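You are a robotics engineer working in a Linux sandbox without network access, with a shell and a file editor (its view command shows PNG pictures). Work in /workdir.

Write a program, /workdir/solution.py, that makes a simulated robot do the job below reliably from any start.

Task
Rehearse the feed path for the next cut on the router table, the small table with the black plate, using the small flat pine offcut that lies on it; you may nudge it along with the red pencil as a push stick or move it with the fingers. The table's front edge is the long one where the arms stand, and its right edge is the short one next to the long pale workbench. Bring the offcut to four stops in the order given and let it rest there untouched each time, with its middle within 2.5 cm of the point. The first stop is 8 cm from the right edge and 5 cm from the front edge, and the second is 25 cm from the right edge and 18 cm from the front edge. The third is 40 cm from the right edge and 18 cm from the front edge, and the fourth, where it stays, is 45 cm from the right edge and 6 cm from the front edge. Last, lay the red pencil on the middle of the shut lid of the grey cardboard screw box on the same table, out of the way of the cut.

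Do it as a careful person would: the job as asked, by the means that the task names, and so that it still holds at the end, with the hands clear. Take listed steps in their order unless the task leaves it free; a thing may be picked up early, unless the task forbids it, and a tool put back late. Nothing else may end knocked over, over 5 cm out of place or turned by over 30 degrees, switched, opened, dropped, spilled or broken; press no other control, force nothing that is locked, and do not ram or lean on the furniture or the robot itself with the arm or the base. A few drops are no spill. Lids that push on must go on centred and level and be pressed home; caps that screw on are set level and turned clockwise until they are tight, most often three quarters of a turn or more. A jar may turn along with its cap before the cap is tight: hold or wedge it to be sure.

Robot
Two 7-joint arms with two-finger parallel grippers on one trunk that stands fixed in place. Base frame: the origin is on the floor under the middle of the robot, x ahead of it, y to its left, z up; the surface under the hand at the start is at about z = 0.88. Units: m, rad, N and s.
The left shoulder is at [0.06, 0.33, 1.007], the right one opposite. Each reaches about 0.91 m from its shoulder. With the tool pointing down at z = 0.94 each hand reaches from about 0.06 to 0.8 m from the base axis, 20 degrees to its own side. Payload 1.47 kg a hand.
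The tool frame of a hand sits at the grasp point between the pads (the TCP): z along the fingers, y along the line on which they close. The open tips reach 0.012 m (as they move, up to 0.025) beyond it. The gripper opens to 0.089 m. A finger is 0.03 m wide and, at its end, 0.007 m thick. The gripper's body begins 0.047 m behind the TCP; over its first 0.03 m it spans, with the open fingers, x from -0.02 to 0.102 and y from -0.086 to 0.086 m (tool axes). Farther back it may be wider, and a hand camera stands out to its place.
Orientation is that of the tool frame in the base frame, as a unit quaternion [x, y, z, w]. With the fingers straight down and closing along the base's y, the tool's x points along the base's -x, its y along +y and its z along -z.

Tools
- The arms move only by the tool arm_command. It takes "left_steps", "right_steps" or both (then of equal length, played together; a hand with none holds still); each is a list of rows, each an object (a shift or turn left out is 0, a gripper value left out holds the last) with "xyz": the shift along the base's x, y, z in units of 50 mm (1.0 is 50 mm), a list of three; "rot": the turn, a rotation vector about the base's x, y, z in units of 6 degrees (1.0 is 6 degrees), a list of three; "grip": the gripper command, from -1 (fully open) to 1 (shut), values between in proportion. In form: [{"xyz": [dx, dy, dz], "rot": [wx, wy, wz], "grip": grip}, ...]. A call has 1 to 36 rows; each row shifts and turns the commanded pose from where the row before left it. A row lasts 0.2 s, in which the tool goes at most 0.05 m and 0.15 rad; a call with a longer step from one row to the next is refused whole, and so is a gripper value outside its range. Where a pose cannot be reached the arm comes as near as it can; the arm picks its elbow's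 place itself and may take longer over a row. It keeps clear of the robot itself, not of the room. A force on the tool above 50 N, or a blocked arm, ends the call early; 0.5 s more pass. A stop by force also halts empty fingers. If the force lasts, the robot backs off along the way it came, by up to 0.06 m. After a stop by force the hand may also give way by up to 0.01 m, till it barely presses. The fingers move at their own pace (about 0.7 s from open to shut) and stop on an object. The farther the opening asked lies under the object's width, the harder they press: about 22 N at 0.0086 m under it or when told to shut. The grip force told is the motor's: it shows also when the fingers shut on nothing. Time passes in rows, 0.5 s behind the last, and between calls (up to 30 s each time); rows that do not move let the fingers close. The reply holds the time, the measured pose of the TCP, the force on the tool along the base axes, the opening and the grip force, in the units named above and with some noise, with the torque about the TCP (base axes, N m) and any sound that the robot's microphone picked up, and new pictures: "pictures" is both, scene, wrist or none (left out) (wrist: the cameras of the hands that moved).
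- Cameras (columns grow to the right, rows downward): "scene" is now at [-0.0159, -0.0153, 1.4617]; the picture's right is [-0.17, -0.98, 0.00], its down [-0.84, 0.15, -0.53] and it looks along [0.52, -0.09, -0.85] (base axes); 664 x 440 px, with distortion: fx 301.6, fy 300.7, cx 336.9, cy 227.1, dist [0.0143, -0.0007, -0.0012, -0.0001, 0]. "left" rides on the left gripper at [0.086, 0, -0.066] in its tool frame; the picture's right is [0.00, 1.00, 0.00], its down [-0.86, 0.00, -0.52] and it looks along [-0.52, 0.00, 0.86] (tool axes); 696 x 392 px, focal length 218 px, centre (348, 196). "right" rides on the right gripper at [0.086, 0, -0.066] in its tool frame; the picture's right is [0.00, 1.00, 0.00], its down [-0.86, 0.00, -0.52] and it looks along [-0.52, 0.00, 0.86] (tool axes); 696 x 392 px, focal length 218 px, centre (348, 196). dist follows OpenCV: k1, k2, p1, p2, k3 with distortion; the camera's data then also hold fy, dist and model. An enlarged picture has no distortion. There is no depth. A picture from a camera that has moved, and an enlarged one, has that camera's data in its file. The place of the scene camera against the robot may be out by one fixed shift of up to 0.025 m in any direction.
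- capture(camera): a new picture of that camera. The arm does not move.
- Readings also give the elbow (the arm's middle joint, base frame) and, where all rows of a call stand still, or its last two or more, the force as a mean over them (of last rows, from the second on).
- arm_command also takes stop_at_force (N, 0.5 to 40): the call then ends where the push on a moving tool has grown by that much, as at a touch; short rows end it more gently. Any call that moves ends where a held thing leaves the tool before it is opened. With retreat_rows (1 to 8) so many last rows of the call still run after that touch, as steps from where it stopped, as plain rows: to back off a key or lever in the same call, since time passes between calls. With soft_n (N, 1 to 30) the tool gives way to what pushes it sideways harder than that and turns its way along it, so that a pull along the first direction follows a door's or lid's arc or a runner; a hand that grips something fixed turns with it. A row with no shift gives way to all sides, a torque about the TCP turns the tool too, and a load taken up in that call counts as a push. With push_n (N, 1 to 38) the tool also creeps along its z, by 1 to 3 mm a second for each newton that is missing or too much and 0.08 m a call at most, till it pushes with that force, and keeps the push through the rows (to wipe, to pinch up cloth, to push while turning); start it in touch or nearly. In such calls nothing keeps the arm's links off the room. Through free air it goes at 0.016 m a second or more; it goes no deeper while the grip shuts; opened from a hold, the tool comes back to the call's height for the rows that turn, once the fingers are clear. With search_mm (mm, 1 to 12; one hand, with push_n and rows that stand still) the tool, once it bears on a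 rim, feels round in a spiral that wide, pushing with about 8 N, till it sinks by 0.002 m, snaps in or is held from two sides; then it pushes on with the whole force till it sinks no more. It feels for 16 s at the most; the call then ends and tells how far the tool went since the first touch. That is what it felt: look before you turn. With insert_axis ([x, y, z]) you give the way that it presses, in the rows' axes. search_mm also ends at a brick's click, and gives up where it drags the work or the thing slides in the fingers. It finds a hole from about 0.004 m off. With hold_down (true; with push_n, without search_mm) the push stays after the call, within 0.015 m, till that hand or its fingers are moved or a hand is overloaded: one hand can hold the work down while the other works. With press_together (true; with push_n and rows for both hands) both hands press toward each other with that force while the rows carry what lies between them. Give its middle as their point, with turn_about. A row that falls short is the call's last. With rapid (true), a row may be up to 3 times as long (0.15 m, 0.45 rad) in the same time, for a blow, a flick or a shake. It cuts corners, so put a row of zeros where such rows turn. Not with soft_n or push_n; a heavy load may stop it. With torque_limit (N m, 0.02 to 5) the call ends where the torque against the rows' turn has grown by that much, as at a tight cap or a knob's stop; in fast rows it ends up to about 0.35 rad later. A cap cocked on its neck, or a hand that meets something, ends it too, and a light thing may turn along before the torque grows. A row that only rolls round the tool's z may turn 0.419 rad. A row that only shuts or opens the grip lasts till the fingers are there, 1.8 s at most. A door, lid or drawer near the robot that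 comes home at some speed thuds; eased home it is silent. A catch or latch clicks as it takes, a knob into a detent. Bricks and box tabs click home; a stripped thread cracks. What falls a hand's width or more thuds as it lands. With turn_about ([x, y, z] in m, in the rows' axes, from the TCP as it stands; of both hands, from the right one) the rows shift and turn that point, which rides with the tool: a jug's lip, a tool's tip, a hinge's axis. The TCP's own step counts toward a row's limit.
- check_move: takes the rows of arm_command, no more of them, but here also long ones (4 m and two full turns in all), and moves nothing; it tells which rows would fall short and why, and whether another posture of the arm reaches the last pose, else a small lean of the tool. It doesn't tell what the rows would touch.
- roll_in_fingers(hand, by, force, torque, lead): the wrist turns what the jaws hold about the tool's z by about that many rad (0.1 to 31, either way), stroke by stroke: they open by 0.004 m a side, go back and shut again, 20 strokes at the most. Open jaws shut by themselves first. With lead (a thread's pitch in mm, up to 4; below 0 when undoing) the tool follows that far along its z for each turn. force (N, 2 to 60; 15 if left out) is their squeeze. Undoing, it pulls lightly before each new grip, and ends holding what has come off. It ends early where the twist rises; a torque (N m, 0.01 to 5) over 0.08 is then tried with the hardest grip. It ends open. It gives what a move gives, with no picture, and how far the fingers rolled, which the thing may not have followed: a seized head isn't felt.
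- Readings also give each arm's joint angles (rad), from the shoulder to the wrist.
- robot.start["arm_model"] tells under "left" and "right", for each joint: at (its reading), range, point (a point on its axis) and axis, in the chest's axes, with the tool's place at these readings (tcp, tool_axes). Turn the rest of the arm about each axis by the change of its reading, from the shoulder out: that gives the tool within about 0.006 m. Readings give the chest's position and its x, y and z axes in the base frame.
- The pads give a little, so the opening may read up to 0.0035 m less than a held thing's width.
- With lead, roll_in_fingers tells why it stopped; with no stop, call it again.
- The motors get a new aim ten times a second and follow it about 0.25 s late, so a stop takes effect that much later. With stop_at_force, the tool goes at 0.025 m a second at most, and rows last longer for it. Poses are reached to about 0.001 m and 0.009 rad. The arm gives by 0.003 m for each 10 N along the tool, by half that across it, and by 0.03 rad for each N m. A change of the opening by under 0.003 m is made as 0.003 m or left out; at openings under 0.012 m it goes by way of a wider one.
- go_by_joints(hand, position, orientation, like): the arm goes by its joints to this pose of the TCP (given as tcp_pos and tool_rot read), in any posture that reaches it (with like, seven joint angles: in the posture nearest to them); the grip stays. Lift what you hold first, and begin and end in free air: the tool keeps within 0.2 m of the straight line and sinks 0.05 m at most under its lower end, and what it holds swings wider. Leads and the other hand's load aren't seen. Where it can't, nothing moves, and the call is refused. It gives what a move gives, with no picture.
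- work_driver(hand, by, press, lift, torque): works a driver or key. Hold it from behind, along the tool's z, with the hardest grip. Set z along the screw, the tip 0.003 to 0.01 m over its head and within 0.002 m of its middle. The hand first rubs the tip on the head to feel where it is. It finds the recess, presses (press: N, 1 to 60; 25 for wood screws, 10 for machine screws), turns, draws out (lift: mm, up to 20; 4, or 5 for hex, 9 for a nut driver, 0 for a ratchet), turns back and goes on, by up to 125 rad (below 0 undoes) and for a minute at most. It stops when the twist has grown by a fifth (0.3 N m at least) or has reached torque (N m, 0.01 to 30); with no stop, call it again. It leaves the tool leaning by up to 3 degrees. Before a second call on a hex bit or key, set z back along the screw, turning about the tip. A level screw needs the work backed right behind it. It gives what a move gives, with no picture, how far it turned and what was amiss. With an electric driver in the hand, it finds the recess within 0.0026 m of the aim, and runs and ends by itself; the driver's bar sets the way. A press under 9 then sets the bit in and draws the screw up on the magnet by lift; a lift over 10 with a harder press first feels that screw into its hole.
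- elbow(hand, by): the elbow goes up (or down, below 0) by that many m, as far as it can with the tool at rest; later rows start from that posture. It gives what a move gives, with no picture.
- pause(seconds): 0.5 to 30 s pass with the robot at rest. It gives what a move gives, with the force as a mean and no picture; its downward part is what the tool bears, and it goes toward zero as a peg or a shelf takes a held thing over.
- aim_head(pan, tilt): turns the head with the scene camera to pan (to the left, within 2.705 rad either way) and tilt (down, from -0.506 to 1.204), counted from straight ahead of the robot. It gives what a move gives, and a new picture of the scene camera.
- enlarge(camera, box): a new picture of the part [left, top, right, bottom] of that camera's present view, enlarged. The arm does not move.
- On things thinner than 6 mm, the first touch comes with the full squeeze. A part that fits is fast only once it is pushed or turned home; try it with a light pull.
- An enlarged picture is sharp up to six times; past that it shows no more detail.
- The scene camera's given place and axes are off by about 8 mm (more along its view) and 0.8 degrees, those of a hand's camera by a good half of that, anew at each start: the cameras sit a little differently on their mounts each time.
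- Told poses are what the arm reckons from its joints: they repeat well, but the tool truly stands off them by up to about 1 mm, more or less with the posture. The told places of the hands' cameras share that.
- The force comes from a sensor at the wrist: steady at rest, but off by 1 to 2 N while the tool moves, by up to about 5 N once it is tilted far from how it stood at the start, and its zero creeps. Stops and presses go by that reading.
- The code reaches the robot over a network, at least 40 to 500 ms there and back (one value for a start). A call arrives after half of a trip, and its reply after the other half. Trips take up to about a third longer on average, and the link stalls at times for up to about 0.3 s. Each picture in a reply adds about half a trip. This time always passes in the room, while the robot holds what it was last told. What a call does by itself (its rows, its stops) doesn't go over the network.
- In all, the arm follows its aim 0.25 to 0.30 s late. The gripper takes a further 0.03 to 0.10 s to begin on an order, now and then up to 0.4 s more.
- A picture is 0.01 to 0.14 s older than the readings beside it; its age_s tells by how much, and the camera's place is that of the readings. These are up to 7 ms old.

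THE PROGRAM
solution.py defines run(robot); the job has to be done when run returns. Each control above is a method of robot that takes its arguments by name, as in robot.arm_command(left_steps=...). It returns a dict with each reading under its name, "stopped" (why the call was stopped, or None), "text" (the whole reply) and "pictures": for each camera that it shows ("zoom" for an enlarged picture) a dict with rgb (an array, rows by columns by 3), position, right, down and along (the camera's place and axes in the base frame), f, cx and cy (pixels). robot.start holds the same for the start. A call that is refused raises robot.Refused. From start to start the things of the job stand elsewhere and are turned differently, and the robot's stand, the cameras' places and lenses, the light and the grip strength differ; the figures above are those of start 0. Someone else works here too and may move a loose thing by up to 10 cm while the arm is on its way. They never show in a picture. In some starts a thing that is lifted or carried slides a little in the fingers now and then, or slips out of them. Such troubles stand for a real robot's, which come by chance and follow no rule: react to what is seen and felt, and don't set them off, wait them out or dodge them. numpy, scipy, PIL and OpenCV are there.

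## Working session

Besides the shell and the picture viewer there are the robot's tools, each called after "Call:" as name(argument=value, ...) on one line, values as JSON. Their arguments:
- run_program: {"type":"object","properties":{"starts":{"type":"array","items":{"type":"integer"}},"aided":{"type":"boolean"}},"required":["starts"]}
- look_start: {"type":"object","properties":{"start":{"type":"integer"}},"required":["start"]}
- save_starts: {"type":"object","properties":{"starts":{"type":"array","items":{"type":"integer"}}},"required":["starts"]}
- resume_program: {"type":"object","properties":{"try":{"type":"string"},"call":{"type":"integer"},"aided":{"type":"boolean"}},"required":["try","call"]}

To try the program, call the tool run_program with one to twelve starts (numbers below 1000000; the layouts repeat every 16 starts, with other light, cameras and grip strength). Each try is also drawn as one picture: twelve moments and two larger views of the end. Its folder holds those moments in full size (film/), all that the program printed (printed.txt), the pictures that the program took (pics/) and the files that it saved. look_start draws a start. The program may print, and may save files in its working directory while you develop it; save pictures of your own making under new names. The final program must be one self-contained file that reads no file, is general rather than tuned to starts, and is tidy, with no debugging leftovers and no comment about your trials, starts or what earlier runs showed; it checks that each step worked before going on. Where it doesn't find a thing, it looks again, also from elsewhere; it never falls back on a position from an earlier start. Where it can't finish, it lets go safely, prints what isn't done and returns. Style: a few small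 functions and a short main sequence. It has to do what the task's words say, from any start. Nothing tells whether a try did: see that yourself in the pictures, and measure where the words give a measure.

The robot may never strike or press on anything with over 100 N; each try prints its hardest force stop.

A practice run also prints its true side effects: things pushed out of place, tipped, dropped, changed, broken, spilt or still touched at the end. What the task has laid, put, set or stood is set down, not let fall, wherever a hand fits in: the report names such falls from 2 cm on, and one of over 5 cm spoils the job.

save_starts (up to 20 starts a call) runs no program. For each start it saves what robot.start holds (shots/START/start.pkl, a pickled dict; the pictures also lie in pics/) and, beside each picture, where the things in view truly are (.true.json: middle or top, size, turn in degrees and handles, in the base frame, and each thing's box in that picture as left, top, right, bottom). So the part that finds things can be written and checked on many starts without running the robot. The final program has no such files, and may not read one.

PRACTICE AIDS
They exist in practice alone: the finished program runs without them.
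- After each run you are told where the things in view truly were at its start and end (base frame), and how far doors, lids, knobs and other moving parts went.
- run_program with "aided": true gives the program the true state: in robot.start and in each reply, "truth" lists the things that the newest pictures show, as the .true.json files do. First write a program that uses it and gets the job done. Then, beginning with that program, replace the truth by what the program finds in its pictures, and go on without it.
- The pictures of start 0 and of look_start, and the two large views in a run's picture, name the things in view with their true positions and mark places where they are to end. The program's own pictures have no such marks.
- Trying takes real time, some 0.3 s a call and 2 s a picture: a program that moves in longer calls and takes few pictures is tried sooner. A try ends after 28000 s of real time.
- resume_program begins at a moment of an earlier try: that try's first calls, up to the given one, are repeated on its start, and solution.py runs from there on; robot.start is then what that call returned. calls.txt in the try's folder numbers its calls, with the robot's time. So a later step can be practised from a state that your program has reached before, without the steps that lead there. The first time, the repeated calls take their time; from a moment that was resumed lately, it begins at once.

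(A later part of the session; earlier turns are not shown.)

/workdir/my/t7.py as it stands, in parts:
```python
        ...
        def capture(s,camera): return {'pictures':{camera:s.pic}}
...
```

Call:
run_program(starts=[1024,1025,1026,1027,1028,1029,1030,1031])

```text
start 1024: the program ran to its end; ended at 263 s after 153 calls; force stops 0; side effects: none; picture: runs/020_start1024/film.png
truly, at the start (base frame, m): pine scrap middle [0.24, -0.205, 0.889], turned -83.0 degrees; router table front edge top [0.25, 0.0, 0.88], turned -90.0 degrees; black insert plate top [0.4, 0.0, 0.88], turned -90.0 degrees; router table top top [0.4, 0.0, 0.88], turned -90.0 degrees; pencil middle [0.341, -0.337, 0.884], turned -178.0 degrees; screw box lid middle [0.601, -0.289, 0.945], turned to -0.0 degrees (shut 0.0, open 150.0); front left middle plate screw middle [0.338, 0.049, 0.873], slid to -0.0 (shut 0.0, open 0.008); front right middle plate screw middle [0.337, -0.047, 0.873], slid to -0.0 (shut 0.0, open 0.008); front left corner plate screw middle [0.338, 0.145, 0.873], slid to -0.0 (shut 0.0, open 0.008); cream driver bit middle [0.557, 0.133, 0.909], turned to -0.0 degrees (shut 0.0, open 360.0); front right corner plate screw middle [0.337, -0.143, 0.873], slid to -0.0 (shut 0.0, open 0.008); cream driver trigger middle [0.61, 0.185, 0.911], slid to -0.0 (shut 0.0, open 0.008); cream driver direction switch middle [0.631, 0.174, 0.907], slid to -0.004 (shut -0.004, open 0.004); impact driver middle [0.633, 0.198, 0.915], turned -85.0 degrees; thick pine board middle [0.39, -0.66, 0.897], turned -87.0 degrees; screw box middle [0.592, -0.288, 0.912], turned -96.0 degrees
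truly, at the end (base frame, m): pine scrap middle [0.267, 0.099, 0.889], turned -90.0 degrees; router table front edge top [0.25, 0.0, 0.88], turned -90.0 degrees; black insert plate top [0.4, 0.0, 0.88], turned -90.0 degrees; router table top top [0.4, 0.0, 0.88], turned -90.0 degrees; pencil middle [0.605, -0.284, 0.95], turned -96.0 degrees; screw box lid middle [0.601, -0.289, 0.945], turned to -0.0 degrees (shut 0.0, open 150.0); thick pine board middle [0.39, -0.66, 0.897], turned -87.0 degrees; five amp hour battery middle [0.616, 0.31, 0.917], turned -85.0 degrees; screw box middle [0.592, -0.288, 0.912], turned -96.0 degrees; grey rag middle [0.617, -0.617, 0.908], its own corners [[0.582, -0.555, 0.885], [0.681, -0.627, 0.887], [0.522, -0.73, 0.915], [0.654, -0.593, 0.944]], 20% lying open; front left corner plate screw middle [0.338, 0.145, 0.873], slid to -0.0 (shut 0.0, open 0.008); front right corner plate screw middle [0.337, -0.143, 0.873], slid to -0.0 (shut 0.0, open 0.008)
truly, parts that move: screw box lid turns from 0 (shut) to 150 (open) degrees: -0 at the start, -0 to -0 on the way, -0 at the end; front left middle plate screw slides from 0 (shut) to 8 (open) mm: -0 at the start, -0 to -0 on the way, -0 at the end; front right middle plate screw slides from 0 (shut) to 8 (open) mm: -0 at the start, -0 to -0 on the way, -0 at the end; front left corner plate screw slides from 0 (shut) to 8 (open) mm: -0 at the start, -0 to -0 on the way, -0 at the end; cream driver bit turns from 0 (shut) to 360 (open) degrees: -0 at the start, -0 to -0 on the way, -0 at the end; front right corner plate screw slides from 0 (shut) to 8 (open) mm: -0 at the start, -0 to -0 on the way, -0 at the end; cream driver trigger slides from 0 (shut) to 8 (open) mm: -0 at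 the start, -0 to -0 on the way, -0 at the end; cream driver direction switch slides from -4 (shut) to 4 (open) mm: -4 at the start, -4 to -4 on the way, -4 at the end
stop 1: 8.1 cm from the right edge, 5.3 cm from the front edge
stop 2: 25.2 cm from the right edge, 18.4 cm from the front edge
stop 3: 40.3 cm from the right edge, 18.3 cm from the front edge
stop 4: 45.1 cm from the right edge, 6.1 cm from the front edge

start 1025: the program ran to its end; ended at 303 s after 174 calls; force stops 0; side effects: none; picture: runs/020_start1025/film.png
truly, at the start (base frame, m): pine scrap middle [0.433, -0.013, 0.889], turned 84.0 degrees; router table front edge top [0.25, 0.05, 0.88], turned -90.0 degrees; black insert plate top [0.4, 0.05, 0.88], turned -90.0 degrees; router table top top [0.4, 0.05, 0.88], turned -90.0 degrees; pencil middle [0.296, -0.225, 0.884], turned -24.0 degrees; screw box lid middle [0.601, -0.239, 0.945], turned to -0.0 degrees (shut 0.0, open 150.0); front right middle plate screw middle [0.337, 0.003, 0.873], slid to -0.0 (shut 0.0, open 0.008); front left middle plate screw middle [0.338, 0.099, 0.873], slid to -0.0 (shut 0.0, open 0.008); front right corner plate screw middle [0.337, -0.093, 0.873], slid to -0.0 (shut 0.0, open 0.008); screw box middle [0.592, -0.238, 0.912], turned -96.0 degrees; cream driver bit middle [0.557, 0.183, 0.909], turned to -0.0 degrees (shut 0.0, open 360.0); thick pine board middle [0.39, -0.61, 0.897], turned -87.0 degrees; grey rag middle [0.617, -0.567, 0.908], its own corners [[0.582, -0.505, 0.885], [0.681, -0.577, 0.887], [0.522, -0.68, 0.915], [0.654, -0.543, 0.944]], 20% lying open; cream driver trigger middle [0.61, 0.235, 0.911], slid to -0.0 (shut 0.0, open 0.008)
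truly, at the end (base frame, m): pine scrap middle [0.265, 0.149, 0.889], turned 90.0 degrees; router table front edge top [0.25, 0.05, 0.88], turned -90.0 degrees; black insert plate top [0.4, 0.05, 0.88], turned -90.0 degrees; router table top top [0.4, 0.05, 0.88], turned -90.0 degrees; pencil middle [0.601, -0.244, 0.95], turned 84.0 degrees; screw box lid middle [0.601, -0.239, 0.945], turned to -0.0 degrees (shut 0.0, open 150.0); thick pine board middle [0.39, -0.61, 0.897], turned -87.0 degrees; five amp hour battery middle [0.616, 0.36, 0.917], turned -85.0 degrees; grey rag middle [0.617, -0.567, 0.908], its own corners [[0.582, -0.505, 0.885], [0.681, -0.577, 0.887], [0.522, -0.68, 0.915], [0.654, -0.543, 0.944]], 20% lying open; screw box middle [0.592, -0.238, 0.912], turned -96.0 degrees; cream driver trigger middle [0.61, 0.235, 0.911], slid to -0.0 (shut 0.0, open 0.008); cream driver bit middle [0.557, 0.183, 0.909], turned to -0.0 degrees (shut 0.0, open 360.0); router speed dial middle [0.636, -0.71, 0.97], turned to 120.0 degrees (shut 0.0, open 240.0); trim router middle [0.637, -0.75, 1.024], turned 180.0 degrees; impact driver middle [0.633, 0.248, 0.915], turned -85.0 degrees; router switch middle [0.599, -0.75, 0.964], slid to -0.0 (shut 0.0, open 0.009)
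truly, parts that move: screw box lid turns from 0 (shut) to 150 (open) degrees: -0 at the start, -0 to -0 on the way, -0 at the end; front right middle plate screw slides from 0 (shut) to 8 (open) mm: -0 at the start, -0 to -0 on the way, -0 at the end; front left middle plate screw slides from 0 (shut) to 8 (open) mm: -0 at the start, -0 to -0 on the way, -0 at the end; front right corner plate screw slides from 0 (shut) to 8 (open) mm: -0 at the start, -0 to -0 on the way, -0 at the end; cream driver bit turns from 0 (shut) to 360 (open) degrees: -0 at the start, -0 to -0 on the way, -0 at the end; cream driver trigger slides from 0 (shut) to 8 (open) mm: -0 at the start, -0 to -0 on the way, -0 at the end; router speed dial turns from 0 (shut) to 240 (open) degrees: 120 at the start, 120 to 120 on the way, 120 at the end; router switch slides from 0 (shut) to 9 (open) mm: -0 at the start, -0 to -0 on the way, -0 at the end
stop 1: 8.1 cm from the right edge, 5.2 cm from the front edge
stop 2: 25.0 cm from the right edge, 18.1 cm from the front edge
stop 3: 40.1 cm from the right edge, 18.0 cm from the front edge
stop 4: 45.1 cm from the right edge, 6.0 cm from the front edge

start 1026: the program ran to its end; ended at 375 s after 235 calls; force stops 1, the hardest at 50 N; side effects: none; picture: runs/020_start1026/film.png
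truly, at the start (base frame, m): pine scrap middle [0.554, 0.047, 0.889], turned 93.0 degrees; router table front edge top [0.25, 0.05, 0.88], turned -90.0 degrees; black insert plate top [0.4, 0.05, 0.88], turned -90.0 degrees; router table top top [0.4, 0.05, 0.88], turned -90.0 degrees; pencil middle [0.287, -0.154, 0.884], turned -49.0 degrees; screw box lid middle [0.601, -0.239, 0.945], turned to -0.0 degrees (shut 0.0, open 150.0); front right corner plate screw middle [0.337, -0.093, 0.873], slid to -0.0 (shut 0.0, open 0.008); screw box middle [0.592, -0.238, 0.912], turned -96.0 degrees; front left middle plate screw middle [0.338, 0.099, 0.873], slid to -0.0 (shut 0.0, open 0.008); cream driver bit middle [0.557, 0.183, 0.909], turned to -0.0 degrees (shut 0.0, open 360.0); front right middle plate screw middle [0.337, 0.003, 0.873], slid to -0.0 (shut 0.0, open 0.008); cream driver trigger middle [0.61, 0.235, 0.911], slid to -0.0 (shut 0.0, open 0.008); impact driver middle [0.633, 0.248, 0.915], turned -85.0 degrees; thick pine board middle [0.39, -0.61, 0.897], turned -87.0 degrees; grey rag middle [0.617, -0.567, 0.908], its own corners [[0.582, -0.505, 0.885], [0.681, -0.577, 0.887], [0.522, -0.68, 0.915], [0.654, -0.543, 0.944]], 20% lying open; five amp hour battery middle [0.616, 0.36, 0.917], turned -85.0 degrees
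truly, at the end (base frame, m): pine scrap middle [0.265, 0.149, 0.889], turned 90.0 degrees; router table front edge top [0.25, 0.05, 0.88], turned -90.0 degrees; black insert plate top [0.4, 0.05, 0.88], turned -90.0 degrees; router table top top [0.4, 0.05, 0.88], turned -90.0 degrees; pencil middle [0.601, -0.242, 0.95], turned 83.0 degrees; screw box lid middle [0.601, -0.239, 0.945], turned to -0.0 degrees (shut 0.0, open 150.0); thick pine board middle [0.39, -0.61, 0.897], turned -87.0 degrees; five amp hour battery middle [0.616, 0.36, 0.917], turned -85.0 degrees; grey rag middle [0.617, -0.567, 0.908], its own corners [[0.582, -0.505, 0.885], [0.681, -0.577, 0.887], [0.522, -0.68, 0.915], [0.654, -0.543, 0.944]], 20% lying open; screw box middle [0.592, -0.238, 0.912], turned -96.0 degrees; cream driver trigger middle [0.61, 0.235, 0.911], slid to -0.0 (shut 0.0, open 0.008); cream driver bit middle [0.557, 0.183, 0.909], turned to -0.0 degrees (shut 0.0, open 360.0); trim router middle [0.637, -0.75, 1.024], turned 180.0 degrees; impact driver middle [0.633, 0.248, 0.915], turned -85.0 degrees; router switch middle [0.599, -0.75, 0.964], slid to -0.0 (shut 0.0, open 0.009); track stop middle [0.543, -0.74, 0.899], turned -81.0 degrees
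truly, parts that move: screw box lid turns from 0 (shut) to 150 (open) degrees: -0 at the start, -0 to -0 on the way, -0 at the end; front right corner plate screw slides from 0 (shut) to 8 (open) mm: -0 at the start, -0 to -0 on the way, 0 at the end; front left middle plate screw slides from 0 (shut) to 8 (open) mm: -0 at the start, -0 to -0 on the way, -0 at the end; cream driver bit turns from 0 (shut) to 360 (open) degrees: -0 at the start, -0 to -0 on the way, -0 at the end; front right middle plate screw slides from 0 (shut) to 8 (open) mm: -0 at the start, -0 to -0 on the way, -0 at the end; cream driver trigger slides from 0 (shut) to 8 (open) mm: -0 at the start, -0 to -0 on the way, -0 at the end; router speed dial turns from 0 (shut) to 240 (open) degrees: 120 at the start, 120 to 120 on the way, 120 at the end; router switch slides from 0 (shut) to 9 (open) mm: -0 at the start, -0 to -0 on the way, -0 at the end
stop 1: 8.1 cm from the right edge, 4.9 cm from the front edge
stop 2: 25.2 cm from the right edge, 17.7 cm from the front edge
stop 3: 40.0 cm from the right edge, 17.7 cm from the front edge
stop 4: 45.1 cm from the right edge, 5.8 cm from the front edge

start 1027: the program ran to its end; ended at 344 s after 193 calls; force stops 0; side effects: none; picture: runs/020_start1027/film.png
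truly, at the start (base frame, m): pine scrap middle [0.34, 0.102, 0.889], turned -180.0 degrees; router table front edge top [0.3, 0.05, 0.88], turned -90.0 degrees; black insert plate top [0.45, 0.05, 0.88], turned -90.0 degrees; router table top top [0.45, 0.05, 0.88], turned -90.0 degrees; pencil middle [0.287, -0.215, 0.884], turned 119.0 degrees; screw box lid middle [0.651, -0.239, 0.945], turned to -0.0 degrees (shut 0.0, open 150.0); cream driver bit middle [0.607, 0.183, 0.909], turned to -0.0 degrees (shut 0.0, open 360.0); screw box middle [0.642, -0.238, 0.912], turned -96.0 degrees; cream driver trigger middle [0.66, 0.235, 0.911], slid to -0.0 (shut 0.0, open 0.008); impact driver middle [0.683, 0.248, 0.915], turned -85.0 degrees; thick pine board middle [0.44, -0.61, 0.897], turned -87.0 degrees; five amp hour battery middle [0.666, 0.36, 0.917], turned -85.0 degrees
truly, at the end (base frame, m): pine scrap middle [0.314, 0.148, 0.889], turned -90.0 degrees; router table front edge top [0.3, 0.05, 0.88], turned -90.0 degrees; black insert plate top [0.45, 0.05, 0.88], turned -90.0 degrees; router table top top [0.45, 0.05, 0.88], turned -90.0 degrees; pencil middle [0.653, -0.233, 0.95], turned -96.0 degrees; screw box lid middle [0.651, -0.239, 0.945], turned to -0.0 degrees (shut 0.0, open 150.0); thick pine board middle [0.44, -0.61, 0.897], turned -87.0 degrees; five amp hour battery middle [0.666, 0.36, 0.917], turned -85.0 degrees; grey rag middle [0.667, -0.567, 0.908], its own corners [[0.632, -0.505, 0.885], [0.731, -0.577, 0.887], [0.572, -0.68, 0.915], [0.704, -0.543, 0.944]], 20% lying open
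truly, parts that move: screw box lid turns from 0 (shut) to 150 (open) degrees: -0 at the start, -0 to -0 on the way, -0 at the end; cream driver bit turns from 0 (shut) to 360 (open) degrees: -0 at the start, -0 to -0 on the way, -0 at the end; cream driver trigger slides from 0 (shut) to 8 (open) mm: -0 at the start, -0 to -0 on the way, -0 at the end; right side plate screw slides from 0 (shut) to 8 (open) mm: -0 at the start, -0 to -0 on the way, -0 at the end; front right corner plate screw slides from 0 (shut) to 8 (open) mm: -0 at the start, -0 to -0 on the way, -0 at the end; back right corner plate screw slides from 0 (shut) to 8 (open) mm: -0 at the start, -0 to -0 on the way, -0 at the end; front left middle plate screw slides from 0 (shut) to 8 (open) mm: -0 at the start, -0 to -0 on the way, -0 at the end; front left corner plate screw slides from 0 (shut) to 8 (open) mm: -0 at the start, -0 to -0 on the way, -0 at the end
stop 1: 8.1 cm from the right edge, 5.0 cm from the front edge
stop 2: 25.1 cm from the right edge, 18.0 cm from the front edge
stop 3: 40.2 cm from the right edge, 18.0 cm from the front edge
stop 4: 45.1 cm from the right edge, 5.8 cm from the front edge

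start 1028: the program ran to its end; ended at 351 s after 180 calls; force stops 0; side effects: none; picture: runs/020_start1028/film.png
truly, at the start (base frame, m): pine scrap middle [0.441, 0.026, 0.889], turned 95.0 degrees; router table front edge top [0.3, 0.05, 0.88], turned -90.0 degrees; black insert plate top [0.45, 0.05, 0.88], turned -90.0 degrees; router table top top [0.45, 0.05, 0.88], turned -90.0 degrees; pencil middle [0.439, -0.225, 0.884], turned -28.0 degrees; screw box lid middle [0.651, -0.239, 0.945], turned to -0.0 degrees (shut 0.0, open 150.0); front left middle plate screw middle [0.388, 0.099, 0.873], slid to -0.0 (shut 0.0, open 0.008); front left corner plate screw middle [0.388, 0.195, 0.873], slid to -0.0 (shut 0.0, open 0.008); front right corner plate screw middle [0.387, -0.093, 0.873], slid to -0.0 (shut 0.0, open 0.008); front right middle plate screw middle [0.387, 0.003, 0.873], slid to -0.0 (shut 0.0, open 0.008); screw box middle [0.642, -0.238, 0.912], turned -96.0 degrees; cream driver bit middle [0.607, 0.183, 0.909], turned to -0.0 degrees (shut 0.0, open 360.0); cream driver trigger middle [0.66, 0.235, 0.911], slid to -0.0 (shut 0.0, open 0.008); impact driver middle [0.683, 0.248, 0.915], turned -85.0 degrees; five amp hour battery middle [0.666, 0.36, 0.917], turned -85.0 degrees; thick pine board middle [0.44, -0.61, 0.897], turned -87.0 degrees
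truly, at the end (base frame, m): pine scrap middle [0.316, 0.149, 0.889], turned 90.0 degrees; router table front edge top [0.3, 0.05, 0.88], turned -90.0 degrees; black insert plate top [0.45, 0.05, 0.88], turned -90.0 degrees; router table top top [0.45, 0.05, 0.88], turned -90.0 degrees; pencil middle [0.65, -0.242, 0.95], turned 84.0 degrees; screw box lid middle [0.651, -0.239, 0.945], turned to -0.0 degrees (shut 0.0, open 150.0); thick pine board middle [0.44, -0.61, 0.897], turned -87.0 degrees; five amp hour battery middle [0.666, 0.36, 0.917], turned -85.0 degrees; grey rag middle [0.667, -0.567, 0.908], its own corners [[0.632, -0.505, 0.885], [0.731, -0.577, 0.887], [0.572, -0.68, 0.915], [0.704, -0.543, 0.944]], 20% lying open; screw box middle [0.642, -0.238, 0.912], turned -96.0 degrees
truly, parts that move: screw box lid turns from 0 (shut) to 150 (open) degrees: -0 at the start, -0 to -0 on the way, -0 at the end; front left middle plate screw slides from 0 (shut) to 8 (open) mm: -0 at the start, -0 to -0 on the way, -0 at the end; front left corner plate screw slides from 0 (shut) to 8 (open) mm: -0 at the start, -0 to -0 on the way, -0 at the end; front right corner plate screw slides from 0 (shut) to 8 (open) mm: -0 at the start, -0 to -0 on the way, -0 at the end; front right middle plate screw slides from 0 (shut) to 8 (open) mm: -0 at the start, -0 to -0 on the way, -0 at the end; cream driver bit turns from 0 (shut) to 360 (open) degrees: -0 at the start, -0 to -0 on the way, -0 at the end; cream driver trigger slides from 0 (shut) to 8 (open) mm: -0 at the start, -0 to -0 on the way, -0 at the end; right side plate screw slides from 0 (shut) to 8 (open) mm: -0 at the start, -0 to -0 on the way, -0 at the end
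stop 1: 8.2 cm from the right edge, 5.1 cm from the front edge
stop 2: 24.9 cm from the right edge, 18.0 cm from the front edge
stop 3: 40.1 cm from the right edge, 18.1 cm from the front edge
stop 4: 45.1 cm from the right edge, 6.1 cm from the front edge

start 1029: the program ran to its end; ended at 285 s after 140 calls; force stops 0; side effects: none; picture: runs/020_start1029/film.png
truly, at the start (base frame, m): pine scrap middle [0.286, 0.028, 0.889], turned 97.0 degrees; router table front edge top [0.25, 0.05, 0.88], turned -90.0 degrees; black insert plate top [0.4, 0.05, 0.88], turned -90.0 degrees; router table top top [0.4, 0.05, 0.88], turned -90.0 degrees; pencil middle [0.427, -0.23, 0.884], turned 47.0 degrees; screw box lid middle [0.601, -0.239, 0.945], turned to -0.0 degrees (shut 0.0, open 150.0); front left corner plate screw middle [0.338, 0.195, 0.873], slid to -0.0 (shut 0.0, open 0.008); cream driver bit middle [0.557, 0.183, 0.909], turned to -0.0 degrees (shut 0.0, open 360.0); cream driver trigger middle [0.61, 0.235, 0.911], slid to -0.0 (shut 0.0, open 0.008); screw box middle [0.592, -0.238, 0.912], turned -96.0 degrees; impact driver middle [0.633, 0.248, 0.915], turned -85.0 degrees; five amp hour battery middle [0.616, 0.36, 0.917], turned -85.0 degrees
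truly, at the end (base frame, m): pine scrap middle [0.266, 0.148, 0.889], turned 90.0 degrees; router table front edge top [0.25, 0.05, 0.88], turned -90.0 degrees; black insert plate top [0.4, 0.05, 0.88], turned -90.0 degrees; router table top top [0.4, 0.05, 0.88], turned -90.0 degrees; pencil middle [0.602, -0.243, 0.95], turned 84.0 degrees; screw box lid middle [0.601, -0.239, 0.945], turned to -0.0 degrees (shut 0.0, open 150.0); thick pine board middle [0.39, -0.61, 0.897], turned -87.0 degrees; five amp hour battery middle [0.616, 0.36, 0.917], turned -85.0 degrees; grey rag middle [0.617, -0.567, 0.908], its own corners [[0.582, -0.505, 0.885], [0.681, -0.577, 0.887], [0.522, -0.68, 0.915], [0.654, -0.543, 0.944]], 20% lying open; front left corner plate screw middle [0.338, 0.195, 0.873], slid to -0.0 (shut 0.0, open 0.008); screw box middle [0.592, -0.238, 0.912], turned -96.0 degrees; cream driver trigger middle [0.61, 0.235, 0.911], slid to -0.0 (shut 0.0, open 0.008); cream driver bit middle [0.557, 0.183, 0.909], turned to -0.0 degrees (shut 0.0, open 360.0); router speed dial middle [0.636, -0.71, 0.97], turned to 120.0 degrees (shut 0.0, open 240.0); trim router middle [0.637, -0.75, 1.024], turned 180.0 degrees; impact driver middle [0.633, 0.248, 0.915], turned -85.0 degrees
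truly, parts that move: screw box lid turns from 0 (shut) to 150 (open) degrees: -0 at the start, -0 to -0 on the way, -0 at the end; front left corner plate screw slides from 0 (shut) to 8 (open) mm: -0 at the start, -0 to -0 on the way, -0 at the end; cream driver bit turns from 0 (shut) to 360 (open) degrees: -0 at the start, -0 to -0 on the way, -0 at the end; cream driver trigger slides from 0 (shut) to 8 (open) mm: -0 at the start, -0 to -0 on the way, -0 at the end; router speed dial turns from 0 (shut) to 240 (open) degrees: 120 at the start, 120 to 120 on the way, 120 at the end; cream driver direction switch slides from -4 (shut) to 4 (open) mm: -4 at the start, -4 to -4 on the way, -4 at the end; front right middle plate screw slides from 0 (shut) to 8 (open) mm: -0 at the start, -0 to -0 on the way, -0 at the end; front left middle plate screw slides from 0 (shut) to 8 (open) mm: -0 at the start, -0 to -0 on the way, -0 at the end
stop 1: 8.1 cm from the right edge, 5.1 cm from the front edge
stop 2: 25.2 cm from the right edge, 18.1 cm from the front edge
stop 3: 40.3 cm from the right edge, 18.1 cm from the front edge
stop 4: 45.2 cm from the right edge, 6.0 cm from the front edge

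start 1030: the program ran to its end; ended at 300 s after 174 calls; force stops 0; side effects: none; picture: runs/020_start1030/film.png
truly, at the start (base frame, m): pine scrap middle [0.536, 0.079, 0.889], turned -93.0 degrees; router table front edge top [0.25, 0.05, 0.88], turned -90.0 degrees; black insert plate top [0.4, 0.05, 0.88], turned -90.0 degrees; router table top top [0.4, 0.05, 0.88], turned -90.0 degrees; pencil middle [0.297, -0.265, 0.884], turned 153.0 degrees; screw box lid middle [0.601, -0.239, 0.945], turned to -0.0 degrees (shut 0.0, open 150.0); cream driver bit middle [0.557, 0.183, 0.909], turned to -0.0 degrees (shut 0.0, open 360.0); cream driver trigger middle [0.61, 0.235, 0.911], slid to -0.0 (shut 0.0, open 0.008); impact driver middle [0.633, 0.248, 0.915], turned -85.0 degrees; screw box middle [0.592, -0.238, 0.912], turned -96.0 degrees; five amp hour battery middle [0.616, 0.361, 0.917], turned -85.0 degrees
truly, at the end (base frame, m): pine scrap middle [0.264, 0.151, 0.889], turned -90.0 degrees; router table front edge top [0.25, 0.05, 0.88], turned -90.0 degrees; black insert plate top [0.4, 0.05, 0.88], turned -90.0 degrees; router table top top [0.4, 0.05, 0.88], turned -90.0 degrees; pencil middle [0.602, -0.234, 0.95], turned -96.0 degrees; screw box lid middle [0.601, -0.239, 0.945], turned to -0.0 degrees (shut 0.0, open 150.0); thick pine board middle [0.39, -0.61, 0.897], turned -87.0 degrees; five amp hour battery middle [0.616, 0.361, 0.917], turned -85.0 degrees; grey rag middle [0.617, -0.567, 0.908], its own corners [[0.582, -0.504, 0.885], [0.681, -0.576, 0.887], [0.522, -0.68, 0.915], [0.654, -0.543, 0.944]], 20% lying open; screw box middle [0.592, -0.238, 0.912], turned -96.0 degrees; cream driver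 trigger middle [0.61, 0.235, 0.911], slid to -0.0 (shut 0.0, open 0.008); cream driver bit middle [0.557, 0.183, 0.909], turned to -0.0 degrees (shut 0.0, open 360.0); trim router middle [0.637, -0.75, 1.024], turned 180.0 degrees; impact driver middle [0.633, 0.248, 0.915], turned -85.0 degrees; router switch middle [0.599, -0.75, 0.964], slid to -0.0 (shut 0.0, open 0.009); track stop middle [0.543, -0.74, 0.899], turned -81.0 degrees
truly, parts that move: screw box lid turns from 0 (shut) to 150 (open) degrees: -0 at the start, -0 to -0 on the way, -0 at the end; cream driver bit turns from 0 (shut) to 360 (open) degrees: -0 at the start, -0 to -0 on the way, -0 at the end; cream driver trigger slides from 0 (shut) to 8 (open) mm: -0 at the start, -0 to -0 on the way, -0 at the end; chamfer bit turns from 0 (shut) to 360 (open) degrees: -0 at the start, -0 to -0 on the way, -0 at the end; router speed dial turns from 0 (shut) to 240 (open) degrees: 120 at the start, 120 to 120 on the way, 120 at the end; front right corner plate screw slides from 0 (shut) to 8 (open) mm: -0 at the start, -0 to -0 on the way, -0 at the end; right side plate screw slides from 0 (shut) to 8 (open) mm: -0 at the start, -0 to -0 on the way, -0 at the end; front right middle plate screw slides from 0 (shut) to 8 (open) mm: -0 at the start, -0 to -0 on the way, -0 at the end
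stop 1: 8.2 cm from the right edge, 4.8 cm from the front edge
stop 2: 25.0 cm from the right edge, 17.8 cm from the front edge
stop 3: 40.4 cm from the right edge, 17.6 cm from the front edge
stop 4: 45.2 cm from the right edge, 5.7 cm from the front edge

start 1031: the program ran to its end; ended at 332 s after 172 calls; force stops 0; side effects: none; picture: runs/020_start1031/film.png
truly, at the start (base frame, m): pine scrap middle [0.519, -0.074, 0.889], turned 96.0 degrees; router table front edge top [0.3, 0.05, 0.88], turned -90.0 degrees; black insert plate top [0.45, 0.05, 0.88], turned -90.0 degrees; router table top top [0.45, 0.05, 0.88], turned -90.0 degrees; pencil middle [0.4, -0.251, 0.884], turned -134.0 degrees; screw box lid middle [0.651, -0.239, 0.945], turned to -0.0 degrees (shut 0.0, open 150.0); cream driver bit middle [0.607, 0.183, 0.909], turned to -0.0 degrees (shut 0.0, open 360.0); cream driver trigger middle [0.66, 0.235, 0.911], slid to -0.0 (shut 0.0, open 0.008); impact driver middle [0.683, 0.248, 0.915], turned -85.0 degrees; five amp hour battery middle [0.666, 0.36, 0.917], turned -85.0 degrees; screw box middle [0.642, -0.238, 0.912], turned -96.0 degrees
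truly, at the end (base frame, m): pine scrap middle [0.314, 0.152, 0.889], turned 90.0 degrees; router table front edge top [0.3, 0.05, 0.88], turned -90.0 degrees; black insert plate top [0.45, 0.05, 0.88], turned -90.0 degrees; router table top top [0.45, 0.05, 0.88], turned -90.0 degrees; pencil middle [0.651, -0.234, 0.95], turned -96.0 degrees; screw box lid middle [0.651, -0.239, 0.945], turned to -0.0 degrees (shut 0.0, open 150.0); thick pine board middle [0.44, -0.61, 0.897], turned -87.0 degrees; five amp hour battery middle [0.666, 0.36, 0.917], turned -85.0 degrees; grey rag middle [0.667, -0.567, 0.908], its own corners [[0.632, -0.505, 0.885], [0.731, -0.577, 0.887], [0.572, -0.68, 0.915], [0.704, -0.543, 0.944]], 20% lying open
truly, parts that move: screw box lid turns from 0 (shut) to 150 (open) degrees: -0 at the start, -0 to -0 on the way, -0 at the end; cream driver bit turns from 0 (shut) to 360 (open) degrees: -0 at the start, -0 to -0 on the way, -0 at the end; cream driver trigger slides from 0 (shut) to 8 (open) mm: -0 at the start, -0 to -0 on the way, -0 at the end; back right corner plate screw slides from 0 (shut) to 8 (open) mm: -0 at the start, -0 to -0 on the way, -0 at the end; back right middle plate screw slides from 0 (shut) to 8 (open) mm: -0 at the start, -0 to -0 on the way, -0 at the end; front right corner plate screw slides from 0 (shut) to 8 (open) mm: -0 at the start, -0 to -0 on the way, -0 at the end; front right middle plate screw slides from 0 (shut) to 8 (open) mm: -0 at the start, -0 to -0 on the way, -0 at the end; right side plate screw slides from 0 (shut) to 8 (open) mm: -0 at the start, -0 to -0 on the way, -0 at the end
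stop 1: 8.3 cm from the right edge, 5.0 cm from the front edge
stop 2: 25.1 cm from the right edge, 17.8 cm from the front edge
stop 3: 40.0 cm from the right edge, 17.8 cm from the front edge
stop 4: 45.3 cm from the right edge, 5.8 cm from the front edge
```

```bash
cd /workdir && ls runs/020_start1026 && cat runs/020_start1026/calls.txt | cut -c1-200 | head -250
```

```text
calls.txt
film
film.png
pics
printed.txt
solution.py
1 3.5 s go_by_joints
2 7.0 s go_by_joints
3 8.3 s aim_head
4 14.3 s arm_command
5 14.4 s capture
6 17.9 s arm_command
7 18.0 s capture
8 21.2 s arm_command
9 21.3 s capture
10 29.3 s arm_command
11 29.4 s capture
12 31.5 s arm_command
13 31.6 s capture
14 35.4 s arm_command
15 35.5 s capture
16 37.5 s arm_command
17 38.3 s arm_command
18 41.1 s arm_command
19 41.2 s capture
20 42.6 s arm_command
21 43.6 s arm_command
22 44.8 s arm_command
23 47.0 s arm_command
24 47.1 s capture
25 49.2 s arm_command
26 49.3 s capture
27 53.0 s arm_command
28 53.1 s capture
29 55.0 s arm_command
30 55.8 s arm_command
31 58.6 s arm_command
32 58.7 s capture
33 61.4 s arm_command
34 62.5 s arm_command
35 63.4 s arm_command
36 64.2 s arm_command
37 65.0 s arm_command
38 69.8 s arm_command
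39 72.5 s arm_command
40 73.5 s arm_command
41 74.4 s arm_command
42 75.4 s arm_command
43 76.6 s arm_command
44 80.0 s arm_command
45 80.1 s capture
46 82.3 s arm_command
47 82.4 s capture
48 87.3 s arm_command
49 87.4 s capture
50 89.0 s arm_command
51 89.8 s arm_command
52 92.6 s arm_command
53 92.6 s capture
54 95.2 s arm_command
55 97.0 s arm_command
56 97.8 s arm_command
57 99.8 s arm_command
58 100.6 s arm_command
59 103.8 s arm_command
60 104.8 s arm_command
61 105.9 s arm_command
62 107.3 s arm_command
63 110.7 s arm_command
64 110.8 s capture
65 112.8 s arm_command
66 112.8 s capture
67 117.7 s arm_command
68 117.8 s capture
69 119.7 s arm_command
70 120.5 s arm_command
71 123.3 s arm_command
72 123.4 s capture
73 126.0 s arm_command
74 127.2 s arm_command
75 128.0 s arm_command
76 128.8 s arm_command
77 129.8 s arm_command
78 132.6 s arm_command
79 136.8 s arm_command
80 138.0 s arm_command
81 138.8 s arm_command
82 139.8 s arm_command
83 141.0 s arm_command
84 144.4 s arm_command
85 144.5 s capture
86 146.4 s arm_command
87 146.5 s capture
88 151.5 s arm_command
89 151.6 s capture
90 153.1 s arm_command
91 153.9 s arm_command
92 156.7 s arm_command
93 156.7 s capture
94 159.3 s arm_command
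95 161.0 s arm_command
96 161.8 s arm_command
97 162.7 s arm_command
98 163.5 s arm_command
99 165.3 s arm_command
100 168.1 s arm_command
101 169.3 s arm_command
102 170.1 s arm_command
103 171.1 s arm_command
104 172.1 s arm_command
105 175.5 s arm_command
106 175.6 s capture
107 179.5 s pause
108 180.3 s arm_command
109 180.4 s capture
110 182.3 s arm_command
111 182.4 s capture
112 187.4 s arm_command
113 187.5 s capture
114 188.9 s arm_command
115 189.7 s arm_command
116 192.5 s arm_command
117 192.6 s capture
118 195.0 s arm_command
119 196.8 s arm_command
120 197.6 s arm_command
121 198.4 s arm_command
122 199.2 s arm_command
123 201.2 s arm_command
124 202.4 s arm_command
125 203.4 s arm_command
126 204.2 s arm_command
127 205.2 s arm_command
128 206.2 s arm_command
129 209.7 s arm_command
130 209.8 s capture
131 211.9 s arm_command
132 212.0 s capture
133 217.0 s arm_command
134 217.0 s capture
135 218.5 s arm_command
136 219.3 s arm_command
137 222.1 s arm_command
138 222.2 s capture
139 224.7 s arm_command
140 226.4 s arm_command
141 227.2 s arm_command
142 228.0 s arm_command
143 228.8 s arm_command
144 230.6 s arm_command
145 233.7 s arm_command
146 234.9 s arm_command
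147 235.7 s arm_command
148 236.7 s arm_command
149 237.7 s arm_command
150 241.1 s arm_command
151 241.2 s capture
152 244.8 s pause
153 245.6 s arm_command
154 245.7 s capture
155 247.8 s arm_command
156 247.9 s capture
157 252.9 s arm_command
158 253.0 s capture
159 254.4 s arm_command
160 255.2 s arm_command
161 258.0 s arm_command
162 258.1 s capture
163 260.7 s arm_command
164 262.4 s arm_command
165 263.2 s arm_command
166 264.0 s arm_command
167 264.8 s arm_command
168 267.0 s arm_command
169 269.7 s arm_command
170 270.7 s arm_command
171 271.5 s arm_command
172 272.5 s arm_command
173 273.5 s arm_command
174 276.9 s arm_command
175 277.0 s capture
176 280.8 s pause
177 281.6 s arm_command
178 281.7 s capture
179 283.6 s arm_command
180 283.7 s capture
181 288.5 s arm_command
182 288.6 s capture
183 290.1 s arm_command
184 290.9 s arm_command
185 293.7 s arm_command
186 293.8 s capture
187 296.3 s arm_command
188 298.1 s arm_command
189 298.9 s arm_command
190 299.7 s arm_command
191 300.5 s arm_command
192 302.5 s arm_command
193 304.7 s arm_command
194 305.9 s arm_command
195 306.7 s arm_command
196 307.7 s arm_command
197 308.7 s arm_command
198 312.1 s arm_command
199 312.2 s capture
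200 316.1 s pause
201 316.9 s arm_command
202 316.9 s capture
203 323.1 s arm_command
204 323.1 s capture
205 327.4 s arm_command
206 327.5 s capture
207 328.6 s capture
208 332.4 s arm_command
209 332.5 s capture
210 337.2 s arm_command
211 337.3 s capture
212 338.9 s arm_command
213 339.7 s arm_command
214 342.5 s arm_command
215 342.6 s capture
216 345.1 s arm_command
217 346.3 s arm_command
218 347.1 s arm_command
219 348.3 s arm_command
220 349.1 s arm_command
221 351.7 s arm_command
222 353.1 s arm_command
223 354.9 s arm_command
224 357.6 s arm_command
225 358.8 s arm_command
226 359.7 s arm_command
227 360.7 s arm_command
228 361.9 s arm_command
229 362.7 s arm_command
230 362.8 s capture
231 363.8 s capture
232 367.5 s arm_command
233 367.6 s capture
234 371.5 s pause
235 375.4 s go_by_joints
```

View /workdir/runs/020_start1026/film.png

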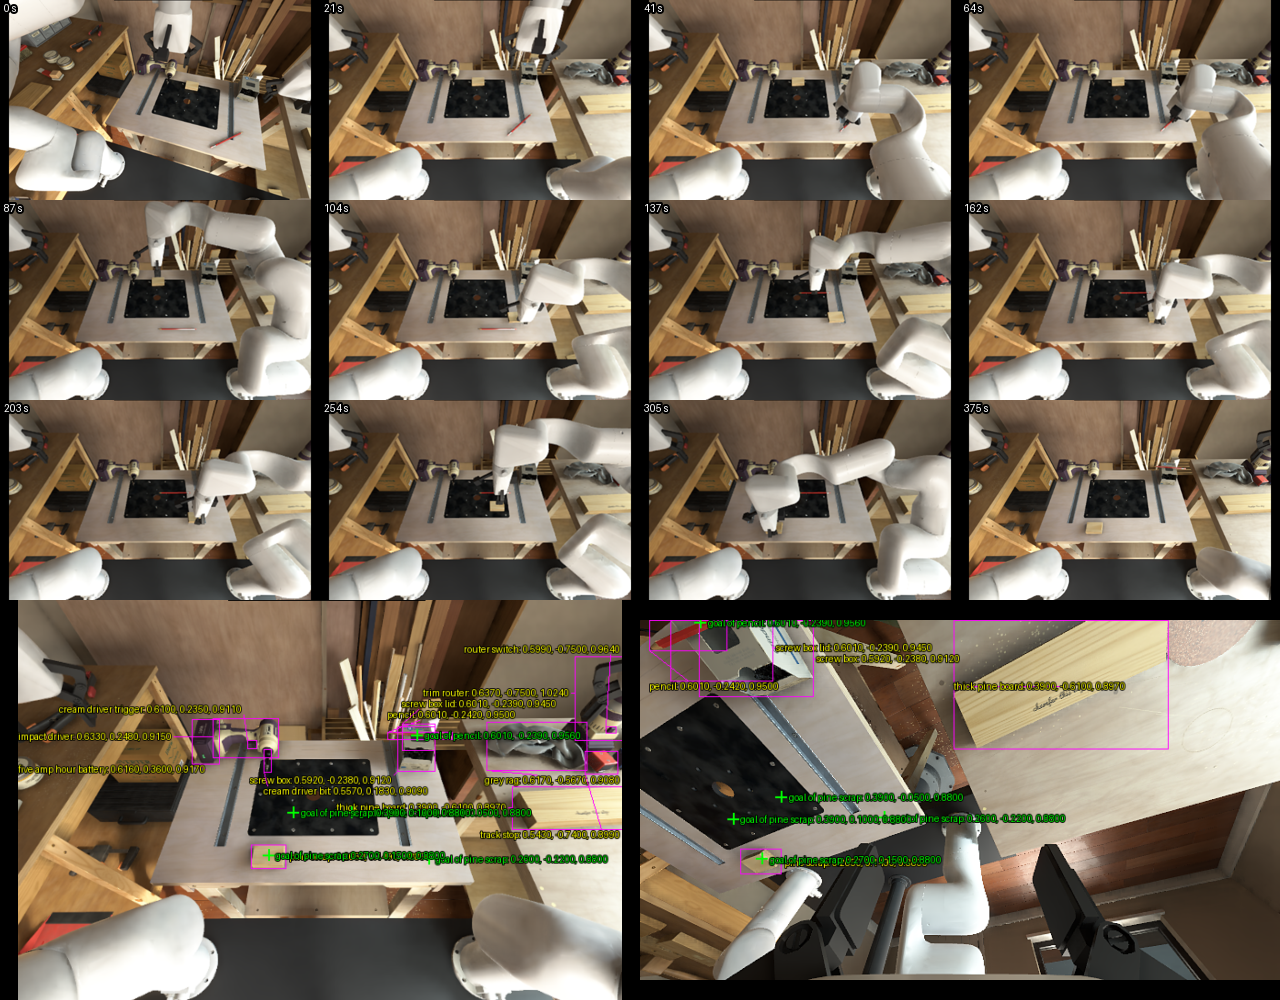

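```bash
cd /workdir && cat my/dbg.py && cat my/mk.sh && cat my/brief.py && ls runs/020_start1026/pics | head -100 && ls runs/020_start1026/film
```

```text
# ======== development wrapper
import pickle as _pk, time as _tm
_run = run
def run(robot):
    log=[]; truth={}; lines=[]
    def note(r):
        for t in r.get('truth') or []: truth[t['name']]=t
    note(robot.start)
    class Spy:
        start=robot.start; Refused=robot.Refused
        def __getattr__(s,n):
            def call(**k):
                r=getattr(robot,n)(**k); note(r)
                if n in('arm_command','go_by_joints'):
                    h=k.get('hand') or ('left' if 'left_steps' in k else 'right')
                    lines.append('%s %s n=%d %s t=%.1f pos=%s w=%.4f gf=%.1f F=%s q=%s %s'%(n[:3],h[0],len(k.get(h+'_steps',[])),k.get('stop_at_force',''),r['t'],r[h+'_tcp_pos'],r[h+'_width'],r[h+'_grip_force'],r[h+'_wrist_force'],r[h+'_joint angles'],r['stopped'] or ''))
                return r
            return call
    g=globals(); _match=match; _move=Hand.move; _feed=feed; _fit=fit_edges
    def m(pic,shape,near,span,yaws,pitch,table):
        t=_tm.process_time(); s,p=_match(pic,shape,near,span,yaws,pitch,table)
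        if pitch<0.002:
            T=truth.get({'offcut':'pine scrap','pencil':'pencil','screw box':'screw box lid'}.get(shape.name))
            e=np.round((p.xy-T['centre'][:2])*1000) if T else None
            lines.append('  FIND %d %s z=%.3f score %.2f at %s yaw %.0f err %s'%(len(log),shape.name,p.z,s,np.round(p.xy,3),np.degrees(p.yaw),e))
            log.append((shape.name,pic,dict(truth),dict(score=s,xy=p.xy,yaw=p.yaw,z=p.z,table=table and tuple(table))))
        return s,p
    def mv(s,xy,z,*a,**k):
        ok=_move(s,xy,z,*a,**k)
        if not ok: lines.append('  SHORT of %s %.3f'%(np.round(xy,3),z))
        return ok
    def fd(work,stop):
        r=_feed(work,stop)
        if 'pine scrap' in truth: lines.append('STOP %s true-goal %s'%(stop,np.round((np.array(truth['pine scrap']['centre'][:2])-np.array(truth['router table top']['top'][:2])+[.19,.35]-stop)*1000)))
        return r
    def ft(pics,plate):
        r=_fit(pics,plate); lines.append('FIT %s %s %s'%(np.round(r[0]*1000,1),r[1],[int(i) for i in r[2]])); return r
    g.update(match=m,feed=fd,fit_edges=ft); Hand.move=mv
    try: _run(Spy())
    finally:
        open('trace.txt','w').write('\n'.join(lines)+'\n'); _pk.dump(log,open('finds.pkl','wb'))
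#!/bin/bash
cd /workdir; (cat my/final.py; echo "SCENES = $1"; cat my/stress.py my/dbg.py) > solution.py
import sys,re
T=open(sys.argv[1]+'/trace.txt').read().split('\n')
t0=float(sys.argv[2]); t1=float(sys.argv[3]) if len(sys.argv)>3 else 1e9
t=0
for l in T:
    m=re.search(r' t=(\S+)',l)
    if m: t=float(m[1])
    if not t0<=t<=t1: continue
    if l.startswith('  FIND'):
        if 'screw box' in l and float(re.search(r'score (\S+)',l)[1])>.6 or 'z=0.945' in l and 'pencil' in l and float(re.search(r'score (\S+)',l)[1])<.7: continue
        print(l[7:])
    elif 'stopped' in l or re.search(r'n=\d+ [35] t=',l) or ('gf=2' in l and 'n=1 ' in l and 'w=0.00' in l):
        print('   ',l[6:l.index(' q=')], 'STOP' if 'stopped' in l else '')
000_left.json
000_left.png
000_right.json
000_right.png
000_scene.json
000_scene.png
004_scene.json
004_scene.png
007_right.json
007_right.png
009_right.json
009_right.png
012_right.json
012_right.png
015_right.json
015_right.png
017_right.json
017_right.png
020_right.json
020_right.png
025_right.json
025_right.png
031_right.json
031_right.png
033_right.json
033_right.png
036_right.json
036_right.png
041_right.json
041_right.png
057_right.json
057_right.png
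060_right.json
060_right.png
063_right.json
063_right.png
068_right.json
068_right.png
082_right.json
082_right.png
084_right.json
084_right.png
087_right.json
087_right.png
091_right.json
091_right.png
107_right.json
107_right.png
109_right.json
109_right.png
111_right.json
111_right.png
116_right.json
116_right.png
131_right.json
131_right.png
135_right.json
135_right.png
137_right.json
137_right.png
139_right.json
139_right.png
144_right.json
144_right.png
158_right.json
158_right.png
160_right.json
160_right.png
163_right.json
163_right.png
167_right.json
167_right.png
182_right.json
182_right.png
185_right.json
185_right.png
187_right.json
187_right.png
189_right.json
189_right.png
194_right.json
194_right.png
208_right.json
208_right.png
211_right.json
211_right.png
213_right.json
213_right.png
216_right.json
216_right.png
220_right.json
220_right.png
234_right.json
234_right.png
237_right.json
237_right.png
240_right.json
240_right.png
242_right.json
242_right.png
00_0s.png
01_21s.png
02_41s.png
03_64s.png
04_87s.png
05_104s.png
06_137s.png
07_162s.png
08_203s.png
09_254s.png
10_305s.png
11_375s.png
```

```bash
cd /workdir
cat my/final.py my/dbg.py > solution.py
```

```text
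(no output)
```

Call:
run_program(starts=[1026], aided=true)

```text
start 1026: the program ran to its end; ended at 300 s after 180 calls; force stops 0; side effects: none; picture: runs/021_start1026/film.png
truly, at the start (base frame, m): pine scrap middle [0.554, 0.047, 0.889], turned 93.0 degrees; router table front edge top [0.25, 0.05, 0.88], turned -90.0 degrees; black insert plate top [0.4, 0.05, 0.88], turned -90.0 degrees; router table top top [0.4, 0.05, 0.88], turned -90.0 degrees; pencil middle [0.287, -0.154, 0.884], turned -49.0 degrees; screw box lid middle [0.601, -0.239, 0.945], turned to -0.0 degrees (shut 0.0, open 150.0); front right corner plate screw middle [0.337, -0.093, 0.873], slid to -0.0 (shut 0.0, open 0.008); screw box middle [0.592, -0.238, 0.912], turned -96.0 degrees; front left middle plate screw middle [0.338, 0.099, 0.873], slid to -0.0 (shut 0.0, open 0.008); cream driver bit middle [0.557, 0.183, 0.909], turned to -0.0 degrees (shut 0.0, open 360.0); front right middle plate screw middle [0.337, 0.003, 0.873], slid to -0.0 (shut 0.0, open 0.008); cream driver trigger middle [0.61, 0.235, 0.911], slid to -0.0 (shut 0.0, open 0.008); impact driver middle [0.633, 0.248, 0.915], turned -85.0 degrees; thick pine board middle [0.39, -0.61, 0.897], turned -87.0 degrees; grey rag middle [0.617, -0.567, 0.908], its own corners [[0.582, -0.505, 0.885], [0.681, -0.577, 0.887], [0.522, -0.68, 0.915], [0.654, -0.543, 0.944]], 20% lying open; five amp hour battery middle [0.616, 0.36, 0.917], turned -85.0 degrees
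truly, at the end (base frame, m): pine scrap middle [0.264, 0.15, 0.889], turned 90.0 degrees; router table front edge top [0.25, 0.05, 0.88], turned -90.0 degrees; black insert plate top [0.4, 0.05, 0.88], turned -90.0 degrees; router table top top [0.4, 0.05, 0.88], turned -90.0 degrees; pencil middle [0.599, -0.244, 0.95], turned 84.0 degrees; screw box lid middle [0.601, -0.239, 0.945], turned to -0.0 degrees (shut 0.0, open 150.0); thick pine board middle [0.39, -0.61, 0.897], turned -87.0 degrees; five amp hour battery middle [0.616, 0.36, 0.917], turned -85.0 degrees; grey rag middle [0.617, -0.567, 0.908], its own corners [[0.582, -0.505, 0.885], [0.681, -0.577, 0.887], [0.522, -0.68, 0.915], [0.654, -0.543, 0.944]], 20% lying open; screw box middle [0.592, -0.238, 0.912], turned -96.0 degrees; cream driver trigger middle [0.61, 0.235, 0.911], slid to -0.0 (shut 0.0, open 0.008); cream driver bit middle [0.557, 0.183, 0.909], turned to -0.0 degrees (shut 0.0, open 360.0); trim router middle [0.637, -0.75, 1.024], turned 180.0 degrees; impact driver middle [0.633, 0.248, 0.915], turned -85.0 degrees; router switch middle [0.599, -0.75, 0.964], slid to -0.0 (shut 0.0, open 0.009); track stop middle [0.543, -0.74, 0.899], turned -81.0 degrees
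truly, parts that move: screw box lid turns from 0 (shut) to 150 (open) degrees: -0 at the start, -0 to -0 on the way, -0 at the end; front right corner plate screw slides from 0 (shut) to 8 (open) mm: -0 at the start, -0 to -0 on the way, -0 at the end; front left middle plate screw slides from 0 (shut) to 8 (open) mm: -0 at the start, -0 to -0 on the way, -0 at the end; cream driver bit turns from 0 (shut) to 360 (open) degrees: -0 at the start, -0 to -0 on the way, -0 at the end; front right middle plate screw slides from 0 (shut) to 8 (open) mm: -0 at the start, -0 to -0 on the way, -0 at the end; cream driver trigger slides from 0 (shut) to 8 (open) mm: -0 at the start, -0 to -0 on the way, -0 at the end; router speed dial turns from 0 (shut) to 240 (open) degrees: 120 at the start, 120 to 120 on the way, 120 at the end; router switch slides from 0 (shut) to 9 (open) mm: -0 at the start, -0 to -0 on the way, -0 at the end
stop 1: 8.3 cm from the right edge, 4.8 cm from the front edge
stop 2: 25.3 cm from the right edge, 17.8 cm from the front edge
stop 3: 40.4 cm from the right edge, 17.7 cm from the front edge
stop 4: 45.3 cm from the right edge, 5.8 cm from the front edge
```

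```bash
cd /workdir && cat > solution.py <<'EOF'
def run(robot):
    s = robot.start
    print(s['stopped'], {k: s[k] for k in ('t', 'right_tcp_pos', 'right_wrist_force', 'right_wrist_torque', 'right_width', 'right_grip_force', 'right_joint angles')})
    print(s['text'][:600])
    robot.capture(camera='right')
    robot.enlarge(camera='scene', box=[330, 150, 560, 320])
EOF
```

```text
(no output)
```

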